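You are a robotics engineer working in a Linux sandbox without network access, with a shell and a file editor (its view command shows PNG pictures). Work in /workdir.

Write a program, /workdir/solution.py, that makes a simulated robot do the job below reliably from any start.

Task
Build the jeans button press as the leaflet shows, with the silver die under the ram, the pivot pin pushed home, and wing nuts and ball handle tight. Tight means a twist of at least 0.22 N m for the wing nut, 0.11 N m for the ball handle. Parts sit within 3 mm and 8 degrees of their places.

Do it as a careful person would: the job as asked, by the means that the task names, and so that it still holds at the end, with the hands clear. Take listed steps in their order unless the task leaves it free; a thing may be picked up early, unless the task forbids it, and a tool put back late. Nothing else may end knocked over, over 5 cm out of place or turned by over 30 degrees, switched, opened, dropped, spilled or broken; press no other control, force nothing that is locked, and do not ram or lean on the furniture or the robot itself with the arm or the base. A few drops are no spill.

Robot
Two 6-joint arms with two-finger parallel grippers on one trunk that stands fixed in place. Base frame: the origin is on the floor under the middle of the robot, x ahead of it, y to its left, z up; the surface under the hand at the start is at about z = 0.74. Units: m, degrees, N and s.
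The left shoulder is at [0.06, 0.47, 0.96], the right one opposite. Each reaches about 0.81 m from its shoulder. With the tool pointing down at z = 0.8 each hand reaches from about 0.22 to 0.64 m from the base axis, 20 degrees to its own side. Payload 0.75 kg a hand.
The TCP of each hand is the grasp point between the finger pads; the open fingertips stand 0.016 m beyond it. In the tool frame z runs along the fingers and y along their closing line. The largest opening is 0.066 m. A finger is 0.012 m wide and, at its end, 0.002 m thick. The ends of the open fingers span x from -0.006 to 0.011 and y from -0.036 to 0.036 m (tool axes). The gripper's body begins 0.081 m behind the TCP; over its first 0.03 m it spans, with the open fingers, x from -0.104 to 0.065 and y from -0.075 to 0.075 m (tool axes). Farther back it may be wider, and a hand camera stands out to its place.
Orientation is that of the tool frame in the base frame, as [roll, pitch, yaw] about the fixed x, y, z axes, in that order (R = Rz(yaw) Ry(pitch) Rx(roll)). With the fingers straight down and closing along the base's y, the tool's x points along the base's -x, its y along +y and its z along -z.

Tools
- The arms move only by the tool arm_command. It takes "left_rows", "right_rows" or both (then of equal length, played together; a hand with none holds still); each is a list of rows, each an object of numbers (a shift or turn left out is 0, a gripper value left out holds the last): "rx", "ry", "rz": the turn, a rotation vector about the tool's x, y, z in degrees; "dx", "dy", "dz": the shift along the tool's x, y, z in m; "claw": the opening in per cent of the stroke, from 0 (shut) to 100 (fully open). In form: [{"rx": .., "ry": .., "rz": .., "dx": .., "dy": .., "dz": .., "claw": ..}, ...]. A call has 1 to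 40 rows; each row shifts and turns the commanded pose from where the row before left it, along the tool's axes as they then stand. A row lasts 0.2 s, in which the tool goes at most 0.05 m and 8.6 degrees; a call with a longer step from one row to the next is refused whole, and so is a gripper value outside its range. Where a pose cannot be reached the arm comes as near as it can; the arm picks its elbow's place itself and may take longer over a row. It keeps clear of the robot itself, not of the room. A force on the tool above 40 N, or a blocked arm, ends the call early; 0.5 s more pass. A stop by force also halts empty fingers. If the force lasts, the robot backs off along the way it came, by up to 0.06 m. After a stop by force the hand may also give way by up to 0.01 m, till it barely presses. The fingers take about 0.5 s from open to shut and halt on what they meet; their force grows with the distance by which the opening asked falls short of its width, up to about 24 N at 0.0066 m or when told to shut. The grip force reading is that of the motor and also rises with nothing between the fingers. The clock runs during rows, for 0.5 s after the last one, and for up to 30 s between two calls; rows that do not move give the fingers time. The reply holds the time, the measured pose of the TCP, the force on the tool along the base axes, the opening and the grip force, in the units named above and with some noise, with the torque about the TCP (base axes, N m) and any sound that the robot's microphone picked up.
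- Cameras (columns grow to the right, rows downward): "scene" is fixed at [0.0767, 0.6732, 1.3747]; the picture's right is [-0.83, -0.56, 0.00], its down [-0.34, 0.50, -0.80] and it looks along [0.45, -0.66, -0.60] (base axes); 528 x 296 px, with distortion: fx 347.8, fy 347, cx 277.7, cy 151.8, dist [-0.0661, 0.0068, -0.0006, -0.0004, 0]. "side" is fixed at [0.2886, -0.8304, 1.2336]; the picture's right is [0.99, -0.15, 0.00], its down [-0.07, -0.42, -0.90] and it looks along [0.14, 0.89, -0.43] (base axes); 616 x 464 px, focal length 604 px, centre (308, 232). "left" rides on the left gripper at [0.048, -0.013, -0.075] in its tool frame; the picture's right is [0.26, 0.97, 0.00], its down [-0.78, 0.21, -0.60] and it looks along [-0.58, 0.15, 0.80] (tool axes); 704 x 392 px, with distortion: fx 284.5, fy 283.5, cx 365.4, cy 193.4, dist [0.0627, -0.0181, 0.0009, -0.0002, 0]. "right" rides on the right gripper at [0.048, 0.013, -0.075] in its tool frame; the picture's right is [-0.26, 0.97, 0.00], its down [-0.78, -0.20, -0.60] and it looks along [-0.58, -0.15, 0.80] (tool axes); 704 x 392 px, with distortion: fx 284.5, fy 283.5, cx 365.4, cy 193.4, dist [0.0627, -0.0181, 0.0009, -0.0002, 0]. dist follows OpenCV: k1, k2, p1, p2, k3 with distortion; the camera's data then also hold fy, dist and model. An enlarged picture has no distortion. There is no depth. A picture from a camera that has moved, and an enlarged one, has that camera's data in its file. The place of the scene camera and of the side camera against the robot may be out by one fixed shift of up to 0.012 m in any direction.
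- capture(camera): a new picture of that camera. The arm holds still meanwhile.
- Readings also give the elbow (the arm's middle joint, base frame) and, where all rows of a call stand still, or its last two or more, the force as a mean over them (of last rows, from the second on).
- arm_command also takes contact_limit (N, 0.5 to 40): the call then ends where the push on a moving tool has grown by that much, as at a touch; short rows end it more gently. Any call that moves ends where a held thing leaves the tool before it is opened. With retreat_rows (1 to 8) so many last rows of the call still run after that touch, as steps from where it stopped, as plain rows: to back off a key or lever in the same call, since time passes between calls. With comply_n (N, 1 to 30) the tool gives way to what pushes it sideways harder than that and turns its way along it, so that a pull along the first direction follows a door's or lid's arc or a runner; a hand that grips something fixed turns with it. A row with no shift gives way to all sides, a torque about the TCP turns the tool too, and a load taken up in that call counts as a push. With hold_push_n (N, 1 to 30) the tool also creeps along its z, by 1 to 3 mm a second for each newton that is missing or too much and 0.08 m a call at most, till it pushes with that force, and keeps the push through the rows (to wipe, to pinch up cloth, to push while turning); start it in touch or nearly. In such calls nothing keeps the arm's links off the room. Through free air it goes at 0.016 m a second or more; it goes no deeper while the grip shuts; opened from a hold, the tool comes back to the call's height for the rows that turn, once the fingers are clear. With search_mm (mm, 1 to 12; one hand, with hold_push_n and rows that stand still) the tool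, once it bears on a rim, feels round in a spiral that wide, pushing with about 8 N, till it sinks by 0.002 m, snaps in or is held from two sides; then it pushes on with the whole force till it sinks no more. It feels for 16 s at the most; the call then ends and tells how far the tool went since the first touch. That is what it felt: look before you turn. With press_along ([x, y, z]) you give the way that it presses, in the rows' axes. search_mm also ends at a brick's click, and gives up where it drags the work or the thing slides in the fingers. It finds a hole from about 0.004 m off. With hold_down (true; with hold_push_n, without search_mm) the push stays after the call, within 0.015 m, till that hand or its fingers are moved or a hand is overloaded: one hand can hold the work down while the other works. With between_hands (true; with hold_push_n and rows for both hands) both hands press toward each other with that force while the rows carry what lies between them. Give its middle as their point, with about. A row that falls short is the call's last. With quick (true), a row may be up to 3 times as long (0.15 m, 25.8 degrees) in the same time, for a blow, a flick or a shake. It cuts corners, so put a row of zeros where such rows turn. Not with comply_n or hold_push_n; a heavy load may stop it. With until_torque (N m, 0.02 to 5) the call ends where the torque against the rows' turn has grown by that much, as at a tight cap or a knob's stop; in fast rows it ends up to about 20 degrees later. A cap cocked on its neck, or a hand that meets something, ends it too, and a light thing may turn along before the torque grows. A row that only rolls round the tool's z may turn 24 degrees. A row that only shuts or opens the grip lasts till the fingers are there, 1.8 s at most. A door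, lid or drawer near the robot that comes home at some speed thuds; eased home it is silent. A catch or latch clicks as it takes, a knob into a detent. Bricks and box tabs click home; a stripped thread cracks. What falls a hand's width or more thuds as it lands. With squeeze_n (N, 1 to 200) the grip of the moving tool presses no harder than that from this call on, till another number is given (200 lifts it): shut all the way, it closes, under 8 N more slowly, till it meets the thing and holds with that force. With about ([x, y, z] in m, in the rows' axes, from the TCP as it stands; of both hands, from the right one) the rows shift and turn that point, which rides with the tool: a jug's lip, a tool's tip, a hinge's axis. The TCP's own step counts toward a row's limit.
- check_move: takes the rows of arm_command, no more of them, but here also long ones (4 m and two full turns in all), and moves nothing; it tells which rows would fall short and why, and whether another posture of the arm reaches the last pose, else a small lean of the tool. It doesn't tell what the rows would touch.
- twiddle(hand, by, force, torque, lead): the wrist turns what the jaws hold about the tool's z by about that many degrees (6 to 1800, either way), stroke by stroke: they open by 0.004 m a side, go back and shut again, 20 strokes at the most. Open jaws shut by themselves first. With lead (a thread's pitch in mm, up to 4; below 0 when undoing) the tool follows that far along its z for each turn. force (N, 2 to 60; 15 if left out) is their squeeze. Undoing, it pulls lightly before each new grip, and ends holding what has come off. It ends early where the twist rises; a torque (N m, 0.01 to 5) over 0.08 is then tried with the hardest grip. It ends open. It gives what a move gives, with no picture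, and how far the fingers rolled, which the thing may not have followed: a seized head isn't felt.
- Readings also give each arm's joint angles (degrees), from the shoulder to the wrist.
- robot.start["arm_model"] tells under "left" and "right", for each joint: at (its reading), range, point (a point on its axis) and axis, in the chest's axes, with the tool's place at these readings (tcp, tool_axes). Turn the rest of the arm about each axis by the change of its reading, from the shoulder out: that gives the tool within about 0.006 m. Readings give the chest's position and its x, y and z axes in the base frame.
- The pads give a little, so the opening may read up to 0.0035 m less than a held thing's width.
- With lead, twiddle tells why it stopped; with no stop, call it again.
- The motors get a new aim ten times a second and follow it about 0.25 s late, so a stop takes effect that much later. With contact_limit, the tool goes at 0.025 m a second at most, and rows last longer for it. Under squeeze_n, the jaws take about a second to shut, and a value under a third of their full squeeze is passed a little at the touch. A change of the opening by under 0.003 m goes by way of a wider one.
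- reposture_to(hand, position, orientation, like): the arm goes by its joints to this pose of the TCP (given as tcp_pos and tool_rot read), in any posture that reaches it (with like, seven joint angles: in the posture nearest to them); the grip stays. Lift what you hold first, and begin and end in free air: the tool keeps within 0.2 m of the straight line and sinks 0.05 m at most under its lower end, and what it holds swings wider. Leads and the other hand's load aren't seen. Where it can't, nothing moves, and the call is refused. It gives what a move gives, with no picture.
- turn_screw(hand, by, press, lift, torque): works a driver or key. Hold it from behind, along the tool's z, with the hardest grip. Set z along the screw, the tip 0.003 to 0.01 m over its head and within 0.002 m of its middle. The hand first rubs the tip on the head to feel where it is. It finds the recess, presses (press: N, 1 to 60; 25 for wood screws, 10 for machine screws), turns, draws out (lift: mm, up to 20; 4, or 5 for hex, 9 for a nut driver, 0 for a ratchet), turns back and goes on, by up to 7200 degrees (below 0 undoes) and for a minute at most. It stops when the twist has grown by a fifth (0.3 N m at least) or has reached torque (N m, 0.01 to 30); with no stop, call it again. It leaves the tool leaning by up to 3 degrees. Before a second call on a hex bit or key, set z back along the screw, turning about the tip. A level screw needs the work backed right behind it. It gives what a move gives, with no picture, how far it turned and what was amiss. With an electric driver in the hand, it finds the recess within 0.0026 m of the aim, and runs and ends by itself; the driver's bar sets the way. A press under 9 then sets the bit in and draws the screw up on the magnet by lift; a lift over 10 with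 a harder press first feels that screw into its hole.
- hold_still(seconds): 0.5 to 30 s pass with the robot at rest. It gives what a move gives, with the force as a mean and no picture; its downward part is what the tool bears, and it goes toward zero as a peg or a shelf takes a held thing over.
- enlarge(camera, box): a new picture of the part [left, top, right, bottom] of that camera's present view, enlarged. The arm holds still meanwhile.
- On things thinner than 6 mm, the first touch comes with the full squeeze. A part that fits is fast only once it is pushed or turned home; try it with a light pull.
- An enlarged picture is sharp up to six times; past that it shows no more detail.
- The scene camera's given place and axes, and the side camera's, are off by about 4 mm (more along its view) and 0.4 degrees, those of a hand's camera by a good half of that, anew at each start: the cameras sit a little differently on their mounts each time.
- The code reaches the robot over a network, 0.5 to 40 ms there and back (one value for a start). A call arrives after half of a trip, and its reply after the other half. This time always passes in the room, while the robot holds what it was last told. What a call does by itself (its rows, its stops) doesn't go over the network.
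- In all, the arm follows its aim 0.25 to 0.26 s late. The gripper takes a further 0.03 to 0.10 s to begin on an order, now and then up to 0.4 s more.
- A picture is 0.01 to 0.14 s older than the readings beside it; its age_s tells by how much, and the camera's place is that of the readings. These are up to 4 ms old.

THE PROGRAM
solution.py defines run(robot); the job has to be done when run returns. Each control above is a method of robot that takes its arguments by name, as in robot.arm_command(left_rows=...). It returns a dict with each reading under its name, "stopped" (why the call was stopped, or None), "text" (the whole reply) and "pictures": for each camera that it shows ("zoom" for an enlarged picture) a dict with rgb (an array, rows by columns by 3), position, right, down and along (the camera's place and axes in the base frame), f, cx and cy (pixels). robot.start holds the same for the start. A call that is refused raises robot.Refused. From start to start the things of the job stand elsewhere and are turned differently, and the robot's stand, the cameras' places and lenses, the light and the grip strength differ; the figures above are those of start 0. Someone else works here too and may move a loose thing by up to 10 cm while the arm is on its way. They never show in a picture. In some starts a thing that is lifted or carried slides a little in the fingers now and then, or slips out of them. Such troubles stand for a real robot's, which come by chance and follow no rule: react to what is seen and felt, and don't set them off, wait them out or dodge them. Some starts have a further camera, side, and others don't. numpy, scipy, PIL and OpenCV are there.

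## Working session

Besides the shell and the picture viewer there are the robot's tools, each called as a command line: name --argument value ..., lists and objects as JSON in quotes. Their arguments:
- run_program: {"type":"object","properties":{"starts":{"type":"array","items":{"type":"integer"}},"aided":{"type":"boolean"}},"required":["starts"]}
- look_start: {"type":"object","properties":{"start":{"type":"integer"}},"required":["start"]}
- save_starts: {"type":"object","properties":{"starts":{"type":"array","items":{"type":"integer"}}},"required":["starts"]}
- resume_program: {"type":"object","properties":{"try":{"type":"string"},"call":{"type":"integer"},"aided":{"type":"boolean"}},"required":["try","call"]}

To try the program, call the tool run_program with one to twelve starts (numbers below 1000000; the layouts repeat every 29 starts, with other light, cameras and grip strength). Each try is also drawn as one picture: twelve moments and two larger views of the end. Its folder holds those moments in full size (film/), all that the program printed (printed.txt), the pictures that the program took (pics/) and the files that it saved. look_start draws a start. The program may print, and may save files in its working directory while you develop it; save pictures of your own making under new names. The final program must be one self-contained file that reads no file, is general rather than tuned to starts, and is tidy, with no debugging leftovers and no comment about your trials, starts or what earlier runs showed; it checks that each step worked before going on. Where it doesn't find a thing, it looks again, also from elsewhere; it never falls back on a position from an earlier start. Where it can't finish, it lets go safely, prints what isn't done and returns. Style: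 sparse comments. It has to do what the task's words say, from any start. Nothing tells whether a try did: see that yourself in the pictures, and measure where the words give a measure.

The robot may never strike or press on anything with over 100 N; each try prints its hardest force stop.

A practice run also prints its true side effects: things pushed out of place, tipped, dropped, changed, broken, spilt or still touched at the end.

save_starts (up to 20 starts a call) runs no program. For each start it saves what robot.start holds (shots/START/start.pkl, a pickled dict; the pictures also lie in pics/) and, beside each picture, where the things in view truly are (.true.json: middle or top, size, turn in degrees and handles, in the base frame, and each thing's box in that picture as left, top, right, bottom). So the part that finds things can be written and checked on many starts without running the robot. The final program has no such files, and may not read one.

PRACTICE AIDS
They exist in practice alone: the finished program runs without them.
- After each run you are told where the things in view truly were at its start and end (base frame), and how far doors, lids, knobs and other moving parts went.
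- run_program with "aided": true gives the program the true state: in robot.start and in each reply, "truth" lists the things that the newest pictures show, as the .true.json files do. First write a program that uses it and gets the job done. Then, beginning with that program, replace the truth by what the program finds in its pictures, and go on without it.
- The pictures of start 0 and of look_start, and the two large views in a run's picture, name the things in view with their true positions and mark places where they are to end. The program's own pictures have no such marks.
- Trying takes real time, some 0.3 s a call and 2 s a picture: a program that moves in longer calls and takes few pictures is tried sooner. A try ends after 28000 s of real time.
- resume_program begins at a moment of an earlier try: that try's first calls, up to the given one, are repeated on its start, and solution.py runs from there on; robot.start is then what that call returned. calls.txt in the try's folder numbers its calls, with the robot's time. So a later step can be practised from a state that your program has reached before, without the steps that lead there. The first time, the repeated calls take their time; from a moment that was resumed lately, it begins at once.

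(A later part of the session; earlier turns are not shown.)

```bash
cd /workdir && cat src/job.py | sed -n 780,1073p; cat src/devlog.py
```

```text
            if twist > 1.45 * TIGHT[nut.kind]:
                return
        raise Setback('the wing nut does not get tight')

    def come_over(self, nut, fork, spin):
        nut.forks.append(fork)
        T = fork.pose(nut.T, spin, fork.OPENING)
        note('  ' + type(fork).__name__, fork.arm.side, fork.tilt / DEG, fork.yaw / DEG, fork.high / DEG, fork.price, 'slope', T[2, 1])
        self.come_to(fork.arm, nut, fork.arm.solve(shifted(T, -T[:3, 2] * 0.035))[0], fork.OPENING)

    def run_nut_down(self, nut):
        """Turns a wing nut on by half turns till it comes to a stop on its washer."""
        fork = plan_fork([self.space(arm, nut) for arm in self.arms], nut.seat.P, nut.forks)
        arm, spin, stops = fork.arm, fork.high - 90 * DEG, 0
        self.come_over(nut, fork, spin)
        self.reach(arm, fork.pose(nut.T, spin, PASSING), 0.035)
        for count in range(22):
            S, wings, near = nut.T, fork.wings(nut.T), nut.height < 0.0015 or nut.turns > 5
            # Near the washer the strokes end at two places in turn, so that wings that have stayed behind look it.
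            start, end, quick = min(wings - 15 * DEG, fork.high), fork.low + 30 * DEG * (near and count % 2), count > 0 and not near
            arm.drive(fork.way(S, spin, start, PASSING), pace=0.08, free=False, quick=True)
            arm.settle(fork.pose(S, start, PASSING), 0.002, fork.point(PASSING), 4)
            arm.jaws(DRIVING)
            try:
                arm.drive(fork.way(S, start, end, DRIVING), pace=0.08 if quick else 0.03, free=False, until_torque=0.16 if near else 0.22, quick=quick)
                spin, stiff = end, fork.twist > 0.25
            except Halted as halt:
                spin, stiff = fork.spin, not isinstance(halt, Parted)
            note('  stroke', count, 'near' if near else '', 'STIFF' if stiff else '', 'from', (fork.high - start) / DEG, 'by', (start - spin) / DEG, 'twist %.2f' % fork.twist, 'width', arm.width * 1e3,
                 'miss', arm.miss(fork.pose(S, spin, DRIVING), fork.point(DRIVING))[0] * 1e3)
            turns = max(wings - LAG - spin, 0) / (2 * math.pi)
            nut.turns += turns
            nut.T = due = at(S, 0, 0, -np.clip(nut.height, 0, PITCH * turns) * 1000, rot_z(-2 * math.pi * turns))
            arm.drive(fork.way(S, spin, spin + 20 * DEG, PASSING), pace=0.03, free=False)
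            spin += 20 * DEG
            arm.jaws(PASSING)
            if stiff or near or count % 4 == 0:
                self.aim(arm, nut.seat.target, nut.centre)
                self.watch(arm, nut)
                lag = wrap(2 * (heading(nut.T) - heading(due))) / 2
                stops = stops + 1 if stiff or abs(lag) > 19 * DEG else 0
                note('  lag', lag / DEG, 'turns', nut.turns)
                tell(nut.kind)
                if stiff and (nut.turns > 5 or nut.height < 0.0025) or stops > (1 if nut.turns > 6.9 or nut.height < 0.0003 else 6):
                    break
        if stiff:
            nut.forks.pop()
        self.withdraw(arm, 0.035)

    def tighten_nut(self, nut):
        """One stroke with the fingers shut on the hub; returns the twist that was reached."""
        wrench = plan_wrench([self.space(arm, nut) for arm in self.arms], nut.T, nut.forks)
        arm, wings = wrench.arm, heading(nut.T)
        self.come_over(nut, wrench, wrench.high)
        change = wrap(2 * (heading(nut.T) - wings)) / 2
        if abs(change) > 25 * DEG:
            raise Setback('the wings do not stand as expected')
        wrench.high, wrench.low = wrench.high + change, wrench.low + change
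        self.reach(arm, wrench.pose(nut.T, wrench.high, wrench.OPENING), 0.035)
        arm.jaws(0.0165)
        arm.slide(shifted(arm.tool, -UP * 0.002), pace=0.003, free=False)
        arm.jaws(0)
        note('  hub', arm.width * 1e3, 'miss', arm.miss(wrench.pose(nut.T, wrench.high, wrench.OPENING), TIP)[0] * 1e3)
        if not 0.011 < arm.width < 0.021:
            raise Setback('missed the hub of the wing nut')
        spin, twist = self.tighten(wrench, shifted(nut.T, -UP * 0.003), wrench.high, 1.85 * TIGHT[nut.kind])
        if twist < 0.12 and arm.width > 0.011:
            nut.forks.pop()
        nut.T = nut.T @ pose(rot_z(min(spin + 20 * DEG - wrench.high, 0)))
        arm.jaws(wrench.OPENING + 0.004)
        self.withdraw(arm, 0.035)
        self.watch(arm, nut)
        tell(nut.kind)
        return twist

    def screw_ball(self, ball):
        """Runs the ball down its stud stroke by stroke, and tightens it."""
        choices = orbits([self.space(arm, ball) for arm in self.arms], ball.seat.P)
        orbit = max(choices, key=lambda orbit: min((orbit.high - orbit.low) / DEG, 240) - 20 * orbit.price
                    - 40 * sum(orbit.hold.resembles(other) for other in ball.failed))
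        ball.failed.append(orbit.hold)
        note('  orbit', orbit.hold.arm.side, orbit.hold.pitch / DEG, orbit.hold.flip, (orbit.high - orbit.low) / DEG, orbit.price)
        arm = orbit.arm
        self.enter(ball, orbit, orbit.high)
        skews, idle, stiff, firm = [], [JOINT_DRAG], False, 0
        while ball.turns < 14:
            S, drag = self.axis(ball), np.clip(np.median(idle[-7:]), 0.03, 0.12)
            arm.settle(orbit.pose(S, orbit.high), 0.0013, tries=4)
            self.grip(orbit)
            if stiff:
                goal = drag + 2 * TIGHT[ball.kind]
                spin, twist = self.tighten(orbit, S, orbit.high, goal)
                arm.jaws(orbit.hold.width + SLACK)
                firm = firm + (3 if twist >= goal else 1) if twist > drag + 1.3 * TIGHT[ball.kind] else 0
                if firm > (2 if ball.turns > 5.3 else 8):
                    return self.withdraw(arm, 0.035)
            else:
                spin, twist = self.run_down(orbit, S, np.mean(skews or [np.zeros(3)], 0), 150 if ball.turns < 4.3 else 60, drag + 0.1)
            note('  stroke', ball.turns, 'stiff' if stiff else '', 'by', (orbit.high - spin) / DEG, 'twist %.2f' % twist, 'drag %.2f' % drag, 'miss', arm.miss(orbit.pose(S, spin), TIP)[0] * 1e3)
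            ball.turns += max(orbit.high - spin, 0.1) / (2 * math.pi)
            stiff = twist > drag + 0.1 or ball.turns > 7.5
            idle += [twist] * (not stiff)
            gauging = len(skews) < 2 and spin == orbit.low
            if gauging:
                self.watch(arm, ball)
            last = self.axis(ball)
            arm.drive(orbit.way(last, spin, orbit.high), pace=0.03)
            self.watch(arm, ball)
            if gauging:
                skews.append((last - self.axis(ball))[:3, 3] * (1, 1, 0))
            tell(ball.kind)
        raise Setback('the ball does not get tight')

    def run_down(self, orbit, S, skew, longest, limit):
        """One quick stroke, in pieces of at most so many degrees, till the twist passes the limit; returns the last spin and twist."""
        arm, spin = orbit.arm, orbit.high
        for end in np.linspace(orbit.high, orbit.low, 2 + int((orbit.high - orbit.low) / (longest * DEG)))[1:]:
            try:
                arm.drive(orbit.way(S, spin, end, skew), pace=0.03, free=False, until_torque=0.15)
                spin, twist = end, orbit.twist
            except Halted:
                arm.resync()
                spin, twist = spin + 0.5 - (spin + 0.5 - heading(inv(S) @ arm.tool @ orbit.hold.G)) % (2 * math.pi), 1.0
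            note('   piece', (orbit.high - spin) / DEG, twist)
            if twist > limit:
                break
        arm.jaws(orbit.hold.width + SLACK)
        return spin, twist

    def measure_pin(self, pin, arm):
        """How far the pin stands out from home, as seen from this arm's pose or else from another."""
        seat, frame = pin.seat, self.scene.frame
        for arm in itertools.chain([arm] if arm else [], self.viewers(apply(seat.P, (0, 0, 0.045)), 3)):
            self.aim(arm, frame, apply(seat.P, (0, 0, 0.03)))
            view = arm.zoom(apply(seat.P, [(0, 0, 0.02), (0, 0, 0.08)]), 0.015)
            T, share = fit_pin(view, seat.P, self.blockers(pin, view.T[:3, 3], seat.P)) if view else (None, 0)
            if share > 0.45:
                pin.T = T
                short = (apply(inv(seat.P) @ T, (0, 0, 0.041)) - (0, 0, 0.041))
                note('  pin', short * 1e3, share)
                tell('pin', 'lever')
                return short[2]
            note('  pin not seen', share)
        pin.built, pin.doubtful = False, True
        raise Setback('the pin is not in the fork')

    def push_home(self, pin):
        """Pushes the pin on with the fingertips, then squeezes its head toward the far cheek, which puts no load on the press."""
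        frame, arm, home = self.scene.frame, next((arm for arm in self.arms if not arm.parked), None), False
        for _ in range(6):
            short = self.measure_pin(pin, arm)
            if home and short < 0.0025:
                return
            pinch = short < 0.0125
            arm, local, q = plan_pin([self.space(arm, pin) for arm in self.arms], frame.T, pinch, max(short, 0))
            self.use(arm)
            self.go(arm, q)
            arm.jaws(STROKE if pinch else 0, 200 if pinch else 10)
            self.aim(arm, frame, apply(frame.T, local[:3, 3]))
            T, way = frame.T @ local, pin.seat.way
            if pinch:
                self.reach(arm, shifted(T, -way * short / 2), 0.04)
                arm.jaws(0.046 + short / 2)
                arm.slide(T, pace=0.003, free=False)
                arm.jaws(0.039)
                note('  pinch', arm.width * 1e3)
                home = 0.0443 < arm.width < 0.0475
                arm.resync()
                arm.jaws(0.058)
            else:
                self.reach(arm, shifted(T, -way * (short + 0.005)), 0.04)
                arm.slide(shifted(T, -way * 0.003), pace=0.003, free=False)
                note('  shove', arm.miss(T, TIP)[0] * 1e3)
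                arm.slide(shifted(arm.tool, -way * 0.008), pace=0.004)
            self.withdraw(arm)
        raise Setback('the pin does not go home')

    def find_lever(self):
        """Measures the lever on the press from a distance; returns the arm that looked."""
        lever = self.scene.lever
        for arm in self.viewers(apply(lever.T, (0.01, 0, 0.02)), 3):
            if self.aim(arm, lever, apply(lever.T, (0.05, 0, 0.01) if not self.scene.pin.built else (-0.04, 0, 0.01))):
                tell('lever', 'ball', 'pin')
                return arm
        lever.built, lever.doubtful = self.scene.pin.built, not self.scene.pin.built
        raise Setback('the lever is not to be seen in the fork')

    def align_lever(self):
        """Shifts the lever along the fork till the holes for the pin meet."""
        lever = self.scene.lever
        if not lever.built:
            self.mount(lever)
        for turn in range(4):
            self.find_lever()
            off = (inv(lever.seat.P) @ lever.T)[0, 3]
            note('  lever along', off * 1e3)
            if abs(off) < 0.0013 + 0.0002 * turn or turn == 3:
                return
            stance = plan_grip(self.scene, self.arms, lever)
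            arm, hold = stance.hold.arm, stance.hold
            self.use(arm)
            self.go(arm, stance.q_entry)
            arm.jaws(stance.opening + 0.006)
            self.aim(arm, self.scene.frame, lever.centre)
            self.reach(arm, lever.T @ inv(hold.G), hold.entry)
            arm.resync()
            arm.jaws(0)
            if abs(arm.width - hold.width) < 0.003:
                arm.settle(shifted(arm.tool, -lever.seat.P[:3, 0] * off), 0.0005, TIP)
                arm.resync()
            arm.jaws(stance.opening + 0.006)
            self.withdraw(arm, hold.entry)

    def centre_lever(self, ball):
        """Sets the lever straight in its fork, where turning the ball has left it to one side."""
        lever = self.scene.lever
        for turn in range(3):
            arm = self.find_lever()
            off = apply(inv(lever.seat.P) @ lever.T, (-0.072, 0, 0))[1]
            note('  lever off', off * 1e3)
            if abs(off) < 0.002 or turn == 2:
                return arm
            orbit = min(orbits([self.space(arm, ball) for arm in self.arms], ball.seat.P), key=lambda orbit: orbit.price)
            arm, spin = orbit.arm, (orbit.high + orbit.low) / 2
            self.enter(ball, orbit, spin)
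            T = orbit.pose(self.axis(ball), spin)
            self.grip(orbit)
            arm.settle(shifted(T, -lever.seat.P[:3, 1] * off), 0.0006, tries=6)
            arm.resync()
            arm.jaws(orbit.hold.width + SLACK)
            self.withdraw(arm, 0.035)

    def mount(self, part):
        """One step of the leaflet, from however far it has got."""
        if part.T is None:
            self.seek([part])
        if part.T is None:
            raise Setback('the %s is not to be found' % part.kind)
        if not part.built:
            if part.kind == 'pin':
                self.align_lever()
            self.insert(part)
            checkpoint(self, '%din' % self.scene.parts.index(part))
        if part.kind == 'wing nut':
            self.screw_nut(part)
        elif part.kind == 'pin':
            self.push_home(part)
        elif part.kind == 'ball':
            self.screw_ball(part)

    def look_over(self):
        pin, ball = self.scene.parts[-2:]
        if self.measure_pin(pin, self.centre_lever(ball)) > 0.0025:
            self.push_home(pin)

    def persist(self, step, *arguments):
        """Carries a step out, taking it up again after each setback; returns whether it worked."""
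        for attempt in range(7):
            try:
                if attempt and step != self.survey:
                    self.let_go()
                    if self.scene.base.doubtful:
                        self.seek_press()
                    self.seek([part for part in self.scene.parts if part.doubtful])
                step(*arguments)
                return True
            except Exception as trouble:
                print('setback:', trouble)
                blame(trouble)
        return False

    def finish(self):
        """Leaves the hands empty and clear."""
        for _ in range(3):
                if any(arm.held or not arm.in_step for arm in self.arms):
                    self.let_go()
                return self.use(None)
            for arm in self.arms:
                    if not arm.parked:
                        self.withdraw(arm)

    def build(self):
        """Does the job; returns what is left undone."""
        undone = list(self.scene.parts)
        if self.persist(self.survey):
            checkpoint(self, 'survey')
            self.persist(self.stage)
            while undone and self.persist(self.mount, undone[0]):
                undone.pop(0)
        checked = not undone and self.persist(self.look_over)
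        self.finish()
        return [part.kind for part in undone] + ['the last check'] * (not checked)


import pickle as _pk, time as _tm, traceback as _tb
_LOG = []


def note(*a):
    _LOG.append(f'[{ROBOT.n}] ' + ' '.join(np.array2string(x, precision=1, suppress_small=True, max_line_width=200) if isinstance(x, np.ndarray) else f'{x:.3g}' if isinstance(x, float) else str(x) for x in a))


_STASH = []


def stash(**k):
    _STASH.append(dict(k, n=ROBOT.n))


_seen0 = Arm._seen
def _seen1(self, picture):
    v = _seen0(self, picture); v.n = ROBOT.n
    return v
Arm._seen = _seen1

NAMES = {'press base': 'base', 'press frame': 'frame', 'button die': 'silver die', 'rivet die': 'brass die', 'eyelet die': 'black die', 'return spring': 'spring', 'press ram': 'ram', 'press lever': 'lever', 'pivot pin': 'pin', 'ball handle': 'ball', 'washer': 'washer', 'wing nut': 'wing nut'}


def tell(*kinds):
    """true places relative to the base, in the frame's axes (mm)"""
    b = ROBOT.known.get('press base')
    if not b: return
    for t in ROBOT.truth or []:
        if NAMES.get(t['name']) in kinds and np.abs(np.subtract(t['centre'], b['centre'])[:2] / (.06, .13)).max() < 1:
            d = (np.array(t['centre']) - b['centre']) * 1e3
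            d = rot_z(-np.radians(b['yaw'])) @ d - (5, 13, 1)
            note('   TRUE', NAMES[t['name']], d, 'yaw', t['yaw'] - b['yaw'], 'tilt', t.get('tilt'), '| base', np.array(b['centre']) * 1e3, b['yaw'])


def blame(trouble):
    ROBOT.save(); note('SETBACK', trouble, '' if isinstance(trouble, Setback) else _tb.format_exc()[-900:])


def checkpoint(b, name):
    S = dict(n=ROBOT.n, arms=[{k: v for k, v in a.__dict__.items() if k not in ('robot', 'chain', 'held', 'hold', 'stance')} for a in b.arms],
             held=[a.held and (b.scene.parts.index(a.held[0]), a.held[1], (a.hold.kind, a.hold.grip, a.hold.pitch, a.hold.flip)) for a in b.arms],
             parts=[{k: v for k, v in p.__dict__.items() if k not in ('shape', 'seat', 'failed', 'forks')} for p in [b.scene.board, b.scene.holders, b.scene.base] + b.scene.parts],
             start=ROBOT.start0, known=ROBOT.known)
    _pk.dump(S, open(f'state_{name}.pkl', 'wb')); note('checkpoint', name)


def restore(robot, path):
    S = _pk.load(open(path, 'rb')); now = robot.start
    robot.start = robot.start0 = S['start']; robot.known = S['known']; robot.n = S['n']
    b = Builder(robot)
    for a, d, h in zip(b.arms, S['arms'], S['held']):
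        a.__dict__.update(d); a.adopt(np.r_[a.errors, 0, 0][:17]); a.take(now); a.held = h and (b.scene.parts[h[0]], h[1]); a.hold = h and Hold(a, *h[2])
    for p, d in zip([b.scene.board, b.scene.holders, b.scene.base] + b.scene.parts, S['parts']): p.__dict__.update(d)
    return b


class Overtime(BaseException):
    pass


class Logged:
    limit = 1e9
    def __init__(self, robot):
        self._r = robot; self.start = self.start0 = robot.start; self.Refused = robot.Refused; self.log = []; self.n = 0
        self.log.append((0, 'start', {}, self._slim(robot.start))); self.truth = robot.start.get('truth'); self.clock = 0
        self.known = {t['name']: t for t in self.truth or []}; self.all = list(self.truth or []); self.last = None
    def _slim(self, r):
        o = {k: v for k, v in r.items() if k != 'pictures'}
        o['pictures'] = {k: {a: b for a, b in p.items() if a != 'rgb'} for k, p in r.get('pictures', {}).items()}
        return o
    def __getattr__(self, name):
        f = getattr(self._r, name)
        def call(**kw):
            if self.clock > self.limit:
                self.limit = 1e9
                raise Overtime
            r = f(**kw)
            self.n += 1
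            self.log.append((self.n, name, kw, self._slim(r)))
            if 'truth' in r and r.get('pictures'):
                self.truth = r['truth']; self.known.update({t['name']: t for t in self.truth}); self.all += self.truth
            self.clock = r.get('clock', self.clock)
            if 'left_force' in r: self.last = r
            extra = [l for l in r['text'].split('\n') if l and not l.startswith(('clock', 'left_', 'right_', 'chest', 'left j', 'right j', 'truth'))] if 'clock' in r else []
            if extra or r.get('stopped'): note('   >>', name, r.get('stopped'), ' | '.join(extra)[:400])
            return r
        return call
    def save(self):
        _pk.dump(self.log, open('log.pkl', 'wb')); _pk.dump(_STASH, open('stash.pkl', 'wb')); open('notes.txt', 'w').write('\n'.join(_LOG) + '\n')


def run(robot):
    global ROBOT
    ROBOT = Logged(robot)
    try: main(ROBOT)
    except Exception: note(_tb.format_exc()); print(_tb.format_exc()[-600:])
    finally:
        note('cpu', _tm.process_time(), 'clock', ROBOT.clock); ROBOT.save()
```

```bash
cd /workdir && cat src/arm.py
```

```text
MASS = {'frame': (0.55, (0.009, 0, 0.055)), 'ram': (0.1, (0, 0, 0.05)), 'lever': (0.12, (0.01, 0, 0.01))}
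TIP = np.array([0.0032, 0, 0.0165])


class Setback(Exception):
    """A step did not work and has to be taken up again."""


class Halted(Setback):
    """A move was ended early by the robot."""


class Parted(Halted):
    """A move was ended because the fingers came away from something that they only touched."""


def weights(across, tilt, way=UP, along=None, twist=None):
    """Weights for a shift and a turn that matter from so many mm and degrees on, across and along a way."""
    A, W = np.outer(way, way), np.zeros((6, 6))
    W[:3, :3] = ((np.eye(3) - A) / across + A / (along or across)) * 1000
    W[3:, 3:] = ((np.eye(3) - np.outer(UP, UP)) / tilt + np.outer(UP, UP) / (twist or tilt)) / DEG
    return W


class Arm:
    """One arm: its calibration against the board, and moves that allow for the joints' friction.

    The world's frame is the board's: its top is at BOARD_Z and its grid lines lie at multiples of GRID.
    """

    STICK = np.radians([0.2, 0.28, 0.35, 0.45, 0.35, 0.45])
    SPREAD = np.r_[np.full(6, 1.6 * DEG), np.full(3, 0.5 * DEG), np.full(3, 0.003), 0.1, 0.1, 0.005, 0.5 * DEG, 0.5 * DEG]

    def __init__(self, robot, side):
        self.robot, self.side = robot, side
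        self.sign = 1 if side == 'left' else -1
        start = robot.start
        self.chain = Chain(np.round(np.add(start['arm_model'][side]['point'][1], start['chest position']), 3))
        self.take(start)
        self.aim = self.told
        self.lens = inv(self.told) @ View(start['pictures'][side]).told
        self.bias = np.zeros(6)
        self.adopt(np.zeros(17))
        self.sightings, self.tip, self.grey = [], TIP, np.full(3, 110.0)
        self.learnt = np.zeros((2, 6))
        self.held = self.hold = self.stance = None
        self.in_step = self.parked = False

    def take(self, reply):
        side = self.side
        self.told = pose(Rotation.from_euler('xyz', reply[side + '_tool_rot'], degrees=True).as_matrix(), reply[side + '_tcp_pos'])
        q = np.radians(np.delete(reply[side + '_joint angles'], 2)) * [-self.sign, 1, 1, -self.sign, 1, -self.sign]
        T, axes, points = self.chain.frames(q)
        J = np.vstack([np.cross(axes, T[:3, 3] - points).T * 14, axes.T, np.eye(6)])
        miss = np.r_[(self.told[:3, 3] - T[:3, 3]) * 14, rotvec(self.told[:3, :3] @ T[:3, :3].T), np.zeros(6)]
        self.q = q + np.linalg.lstsq(J, miss, rcond=None)[0]
        self.width = reply[side + '_gripper_width']
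        self.torque = np.array(reply[side + '_ft_torque'])

    def adopt(self, errors):
        """Takes these errors of the joints' zeros, the camera's turn and shift, and the arm's own shift and tilt."""
        self.errors = errors
        self.mount = pose(rot(errors[6:9]), errors[9:12])
        self.stand = shifted(turned(np.eye(4), self.chain.shoulder, np.r_[errors[15:], 0]), errors[12:15])

    def fk(self, q):
        return self.stand @ self.chain.fk(q + self.errors[:6])

    def solve(self, T, near=None):
        """Joint readings for one pose or many, the stretch of the arm, and how far the joints are from their limits."""
        q, stretch = self.chain.solve(inv(self.stand) @ T, near)
        q = q - self.errors[:6]
        return q, stretch, np.minimum(q - Chain.LOW, Chain.HIGH - q).min(-1)

    def ik(self, T, near=None, reach=0.6, margin=0.0):
        q, stretch, spare = self.solve(T, near)
        return q if 0.15 < stretch < reach and spare > margin else None

    @property
    def heavy(self):
        return bool(self.held) and self.held[0].kind == 'frame'

    @property
    def twist(self):
        """The torque with which the tool rolls clockwise about its own axis."""
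        return -self.torque @ self.told[:3, 2]

    @property
    def tool(self):
        return self.fk(self.q)

    def camera(self, q, told):
        return self.fk(q) @ self.mount @ inv(self.chain.fk(q)) @ nudge(told, -self.bias)

    def eye(self, tool):
        return tool @ self.mount @ self.lens

    def facing(self, point, distance, yaw, slant, spin=0.0):
        """The tool's pose at which its camera sees the point above the fingers, looking toward yaw."""
        ray = rot_z(yaw) @ [math.sin(slant), 0, -math.cos(slant)]
        right = rot(ray * spin) @ rot_z(yaw)[:, 1]
        R = np.column_stack([right, np.cross(ray, right), ray]) @ rot([-0.38, 0, 0])
        return pose(R, point - ray * distance) @ inv(self.eye(np.eye(4)))

    def _seen(self, picture):
        view = View(picture)
        view.arm, view.q = self, self.q
        view.fingers = fingers(round(self.width * 1000))
        return self.locate(view)

    def locate(self, view):
        view.T = self.camera(view.q, view.told)
        view.tool = view.T @ inv(self.eye(np.eye(4)))
        view.blockers, view.grey = [(view.fingers, view.tool, 0.0005)], self.grey
        return view

    def look(self):
        return self._seen(self.robot.capture(camera=self.side)['pictures'][self.side])

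    def outlook(self, tool):
        """The view that the camera would have from this pose of the tool."""
        view = View(self.robot.start['pictures'][self.side])
        view.T = self.eye(tool)
        return view

    def zoom(self, points, border=0.008):
        """An enlarged picture of these points, or None if they are out of view."""
        whole = self.outlook(self.tool)
        px = whole.project(points)
        if not whole.inside(px).any():
            return None
        size = np.array([whole.w, whole.h])
        rim = border * whole.f[0] / np.linalg.norm(np.mean(points, 0) - whole.T[:3, 3])
        low, high = np.maximum(px.min(0) - rim, 0), np.minimum(px.max(0) + rim, size)
        half = size / 2 * np.clip(np.max((high - low) / size), 1 / 5, 1)
        centre = np.clip((low + high) / 2, half, size - half)
        return self.enlarged([*(centre - half), *(centre + half)])

    def enlarged(self, box):
        return self._seen(self.robot.enlarge(camera=self.side, box=[float(v) for v in box])['pictures']['zoom'])

    def _misses(self, errors):
        """How far the fingertips and the camera's poses are from where these errors put them."""
        self.adopt(errors)
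        misses = [np.r_[TIP - apply(self.mount, self.tip), 0, 0, 0]]
        for q, told, T, _ in self.sightings:
            C = self.camera(q, told)
            misses.append(np.r_[T[:3, 3] - C[:3, 3], rotvec(T[:3, :3] @ C[:3, :3].T)])
        return np.array(misses)

    def _solve(self, rounds, blur=0.0):
        """Fits the arm's errors to the sightings; blur is the further doubt about their place along the board."""
        errors = self.errors
        slopes = (self._misses(errors)[..., None] - np.stack([self._misses(errors + d * 1e-5) for d in np.eye(len(errors))], -1)) * 1e5
        noises = [np.eye(6) * 0.00025 ** 2] + [noise + np.diag([blur ** 2] * 2 + [0] * 4) for *_, noise in self.sightings]
        for gate in rounds:
            H, pull = np.diag(self.SPREAD ** -2), -errors / self.SPREAD ** 2
            misses = self._misses(errors)
            misses[1:, :2] = (misses[1:, :2] + GRID / 2) % GRID - GRID / 2
            for miss, noise, J in zip(misses, noises, slopes):
                W = np.linalg.inv(noise)
                W = W / (1 + miss @ W @ miss / gate)
                H, pull = H + J.T @ W @ J, pull + J.T @ W @ miss
            errors = errors + np.linalg.solve(H, pull)
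        self.adopt(errors)

    def shift(self, x, y):
        self.adopt(self.errors + np.r_[np.zeros(12), x, y, 0, 0, 0])

    def sight(self, view):
        """Notes where the board's grid puts the camera of this picture."""
        found = fit_grid(view, view.T)
        if found is not None:
            noise = 6 * np.linalg.inv(found[1] + np.eye(6)) + np.diag([0.0003] * 3 + [0.06 * DEG] * 3) ** 2
            self.sightings.append((view.q, view.told, found[0], noise))
        return found is not None

    def calibrate(self, views):
        """Works out the arm's errors, up to whole squares, from pictures of the board made with open fingers."""
        self.gauge_lens(views)
        if sum(self.sight(view) for view in views) < 5:
            raise Setback('the board is not to be seen')
        self._solve((1e5, 1e3, 100, 30), blur=1.0)
        phases = np.exp(2j * np.pi / GRID * self._misses(self.errors)[1:, :2])
        self.shift(*np.angle(phases.sum(0)) * GRID / (2 * np.pi))
        self._solve((30, 30), blur=0.003)
        self._solve((100, 30, 30))
        self._solve((30, 30))
        self.grey = np.median(np.vstack([ground_colours(view) for view in views if not view.dist.any()]), 0)

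    def gauge_lens(self, views):
        """Takes the camera's place on the hand, and the bias of its readings, from pictures made at rest."""
        due = [self.chain.fk(view.q) @ self.lens for view in views]
        A = np.vstack([np.hstack([T[:3, :3], np.eye(3)]) for T in due] + [0.3 * np.eye(6)])
        misses = [np.column_stack([view.told[:3, 3] - T[:3, 3], rotvec(view.told[:3, :3] @ T[:3, :3].T)]) for view, T in zip(views, due)]
        x = np.linalg.lstsq(A, np.vstack(misses + [np.zeros((6, 2))]), rcond=None)[0]
        self.lens, self.bias = self.lens @ pose(rot(x[:3, 1]), x[:3, 0]), x[3:].T.ravel()
        mounted = [copy.copy(view) for view in views if not view.dist.any()]
        for view in mounted:
            view.T, view.blockers = self.lens, []
        self.tip = apply(fit_shape(mounted, fingers(66.5), np.eye(4), leeway(4, 0.4), 0.005, pivot=TIP)[0], TIP)

    def turned_to(self, limb, R, near):
        """The joint angles with this waist, shoulder and elbow at which the tool's axes are R, or None."""
        T = self.fk(np.r_[limb, 0, 0, 0])
        return self.ik(pose(R, T[:3, 3] + (R[:, 2] - T[:3, 2]) * Chain.HAND), near, 0.605)

    def toil(self, q, held):
        """The shoulder's load as a share of what it is sure to lift."""
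        return -self.band(q, held)[0, 1] / (4.55 * DEG) + self.learnt[0, 1] / (4.55 * DEG)

    def band(self, q, held=None):
        """How far the aim must lead each joint to turn it backward and forward."""
        T, axes, points = self.chain.frames(q)
        out = np.cross(axes[1], UP)
        elbow, wrist, tip = (np.array([points[2], points[3], T[:3, 3]]) - points[0]) @ out
        weight = 4.7 * elbow + 5.5 * (wrist - elbow) + 1.3 * (tip - wrist)
        sag = np.zeros(6)
        if held or self.held:
            kind, G = held or (self.held[0].kind, self.held[1])
            mass, centre = MASS.get(kind, (0.02, (0, 0, 0)))
            sag = np.sum(np.cross(apply(T @ G, centre) - points, UP * 9.8 * mass) * axes, 1)
        edges = np.radians([[-0.13, -weight, -0.55, 0, -0.25, -0.1], [0.13, 0.45 - 0.35 * weight, -0.05, 0, 0.05, 0.1]])
        return edges + sag / [[1e9, 74, 170, 32, 75, 15], [1e9, 210, 280, 32, 75, 15]] + self.learnt

    def order(self, aim):
        """Gives the motors these angles; for short ways only."""
        self.aim = self.chain.fk(aim)
        like = np.insert(np.degrees(aim) * [-self.sign, 1, 1, -self.sign, 1, -self.sign], 2, 0)
        try:
            self._call(self.robot.reposture_to, hand=self.side, position=self.aim[:3, 3].tolist(), like=like.tolist(),
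                       orientation=Rotation.from_matrix(self.aim[:3, :3]).as_euler('xyz', degrees=True).tolist())
        except Parted:
            self.order(aim)
        self.in_step = True

    def resync(self):
        self.order(self.q + self.band(self.q).mean(0))

    def _call(self, control, **arguments):
        try:
            reply = control(**arguments)
            self.take(reply)
            reason = reply['stopped']
        except self.robot.Refused as refusal:
            reason = 'refused: %s' % refusal
        if reason:
            self.aim, self.in_step = self.chain.fk(self.q + self.band(self.q).mean(0)), False
            raise (Parted if 'left the tool' in reason and not self.held else Halted)(reason)

    def _send(self, rows, **options):
        for first in range(0, len(rows), 40):
            self._call(self.robot.arm_command, **{self.side + '_rows': rows[first:first + 40]}, **options)

    def _rows_to(self, q, longest):
        start, goal, rows = self.aim, self.chain.fk(q), []
        count = 1 + int(max(np.linalg.norm(goal[:3, 3] - start[:3, 3]) / 0.048, angle_between(start, goal) / longest))
        for k in range(count):
            T = between(start, goal, (k + 1) / count)
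            step = inv(self.aim) @ T
            rows.append(dict(zip(('dx', 'dy', 'dz', 'rx', 'ry', 'rz'), np.r_[step[:3, 3], np.degrees(rotvec(step[:3, :3]))].tolist())))
            self.aim = T
        return rows

    def drive(self, path, pace=0.03, free=True, rest=False, opening=None, corners=False, **options):
        """Follows joint waypoints at pace m a row. In free air the friction is learnt; rest takes the strain off at the end."""
        if not self.in_step:
            self.resync()
        first = last = self.q
        way, rows, longest = np.full(6, 0.5), [], (25 if options.get('quick') else 8.4) * DEG
        if 'until_torque' in options:
            # The first row tells about which axis the torque is felt.
            rows, self.aim = [{'rz': 2.5}], self.aim @ pose(rot_z(2.5 * DEG))
        for goal in path:
            A, B = self.chain.fk(last), self.chain.fk(goal)
            turn = max(angle_between(A, B), np.abs(goal - last).max() * 0.7)
            count = 1 + int(max(np.linalg.norm(B[:3, 3] - A[:3, 3]) / pace, turn / min(0.9 * longest, pace * 5)))
            before, way = way, np.where(np.abs(goal - last) > 0.02 * DEG, goal > last, way)
            for k in range(0 if corners or before[1] == 0.5 else 1, count + 1):
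                q = last + (goal - last) * k / count
                low, high = self.band(q)
                rows += self._rows_to(q + low + (high - low) * way, longest)
            first, last = last, goal
        rows += [{}]
        if rest:
            rows += self._rows_to(last + (low + high) / 2, longest)
        if opening is not None:
            rows[0]['claw'] = min(100.0, 100 * opening / STROKE)
        try:
            self._send(rows, **options)
        except Parted:
            if 'until_torque' in options:
                raise
            nearest = int(np.argmin(np.abs(np.array(path) - self.q).max(1)))
            return self.drive(path[nearest:], pace, False, rest, opening, corners, **options)
        if free:
            self._learn(first, last, way, 0.3 if rest else 0.6)

    def _learn(self, first, goal, way, gain):
        T, axes, points = self.chain.frames(self.q)
        short = goal - self.q
        short[:3] = np.linalg.solve(np.cross(axes, T[:3, 3] - points)[:3].T, self.chain.fk(goal)[:3, 3] - T[:3, 3])
        short = np.clip(short, -0.8 * DEG, 0.8 * DEG)
        self.learnt[:, 3:] += 0.12 * short[3:] * (abs(goal[4]) > 0.4)
        for j in range(3):
            if way[j] != 0.5:
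                self.learnt[int(way[j]), j] += short[j] * gain * (1 if abs(goal[j] - first[j]) > 0.2 * DEG else 0.5)

    def line(self, T, start=None, q=None):
        """Joint waypoints of a straight way to T, or None."""
        start, q = (self.tool, self.q) if start is None else (start, q)
        count = 1 + int(max(np.linalg.norm(T[:3, 3] - start[:3, 3]) / 0.012, angle_between(start, T) / (6 * DEG)))
        path = []
        for k in range(count):
            before, q = q, self.ik(between(start, T, (k + 1) / count), q, 0.604, -1.5 * DEG)
            if q is None or np.abs(q - before).max() > 0.6:
                return None
            path.append(q)
        return path

    def slide(self, T, **options):
        path = self.line(T)
        if path is None:
            raise Halted('out of reach')
        self.drive(path, **options)

    def reaching(self, point, goal, roll):
        """Joint angles with this roll that bring a point of the tool to a nearby goal, mostly by the wrist and without the shoulder."""
        q, shares = np.r_[self.q[:5], roll], np.array([0.25, 0, 0.5, 1, 1, 0])
        for _ in range(3):
            T, axes, points = self.chain.frames(q)
            J = np.cross(axes, apply(T, point) - points).T * shares
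            q = q + shares * (J.T @ np.linalg.solve(J @ J.T + 1e-4 * np.eye(3), goal - apply(self.fk(q), point)))
        return q

    def levers(self, point, q=None):
        """How a point of the tool shifts and turns with each joint."""
        T, axes, points = self.chain.frames(self.q if q is None else q)
        return np.vstack([np.cross(axes, apply(T, point) - points).T, axes.T])

    def fitted(self, T, point, joints):
        """The joint angles that bring a point of the tool to its place in T by these joints alone; the tool may lean."""
        q, care = self.q.copy(), weights(0.2, 2, twist=0.2)
        for _ in range(5):
            A = (care @ self.levers(point, q))[:, joints]
            q[joints] += np.linalg.solve(A.T @ A + np.eye(len(joints)) / (15 * DEG) ** 2, A.T @ care @ np.r_[self.miss(T, point, q)])
        return q

    def ease(self, change, resting):
        """Shifts the joints' aims and gives them time to creep there, while one joint rests."""
        aim = self.chain.solve(self.aim, self.q)[0] + change
        aim[resting] = self.q[resting] + self.band(self.q)[:, resting].mean()
        self.order(aim)
        self._call(self.robot.hold_still, seconds=1)

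    def step(self, change, free=True, keep=0.5):
        """Turns the joints a little; keep is the share of their last shortfall that is still pushed for."""
        before, (low, high) = self.q, self.band(self.q)
        aim, sign = self.chain.solve(self.aim, before)[0], np.sign(change) * (np.abs(change) > 0.02 * DEG)
        edge = np.where(sign > 0, high, low)
        lead = change + keep * sign * np.maximum(sign * (aim - before - edge), 0)
        aim = np.where(sign == 0, aim, before + edge + lead)
        self.order(aim)
        left = (lead - self.q + before) * sign
        moved = (self.q - before) * sign > 0.4 * self.STICK
        gain = free * np.where(moved, 0.35, 0.3 * (left > self.STICK)) * np.abs(sign)
        self.learnt[(sign > 0).astype(int), np.arange(6)] += gain * sign * np.clip(left, -0.6 * DEG, 0.6 * DEG)

    def nudge(self, shift, turn, point, weights, free=True, keep=0.5):
        """Shifts and turns the tool a little about a point, with the joints whose sticking matters least."""
        A, wanted = weights @ self.levers(point), weights @ np.r_[shift, turn]
        lag = self.chain.solve(self.aim, self.q)[0] - self.q
        low, high = self.band(self.q)
        options = []
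        for moving in itertools.product((0, 1), (0, 1), (0, 1), (0, 1), (0, 1), (1,)):
            B = A * moving
            change = np.linalg.solve(B.T @ B + np.eye(6) / (3 * DEG) ** 2, B.T @ wanted)
            slack = np.maximum(np.where(change > 0, high - lag, lag - low), 0)
            doubt = (0.3 * self.STICK) ** 2 + (0.12 * slack) ** 2 + (self.heavy and change[1] < 0) * np.eye(6)[1]
            options.append((np.sum((B @ change - wanted) ** 2) + np.sum(B * B, 0) @ doubt, change))
        self.step(min(options[1:], key=lambda option: option[0])[1], free, keep)

    def miss(self, T, point, q=None):
        """The shift of a point of the tool, and the turn, that would bring it to T."""
        now = self.fk(self.q if q is None else q)
        return apply(T, point) - apply(now, point), rotvec(T[:3, :3] @ now[:3, :3].T)

    def settle(self, T, within=0.001, point=(0.003, 0, 0.012), tries=8):
        """Corrects till the given point of the tool is that near its place in T."""
        for _ in range(tries):
            shift, turn = self.miss(T, point)
            if np.linalg.norm(shift) < within:
                return True
            self.nudge(shift * min(1, 0.008 / np.linalg.norm(shift)), turn, point, weights(0.5, 0.8))
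        return False

    def jaws(self, opening, squeeze=200):
        self._send([{'claw': min(100.0, 100 * opening / STROKE)}], squeeze_n=squeeze)
```

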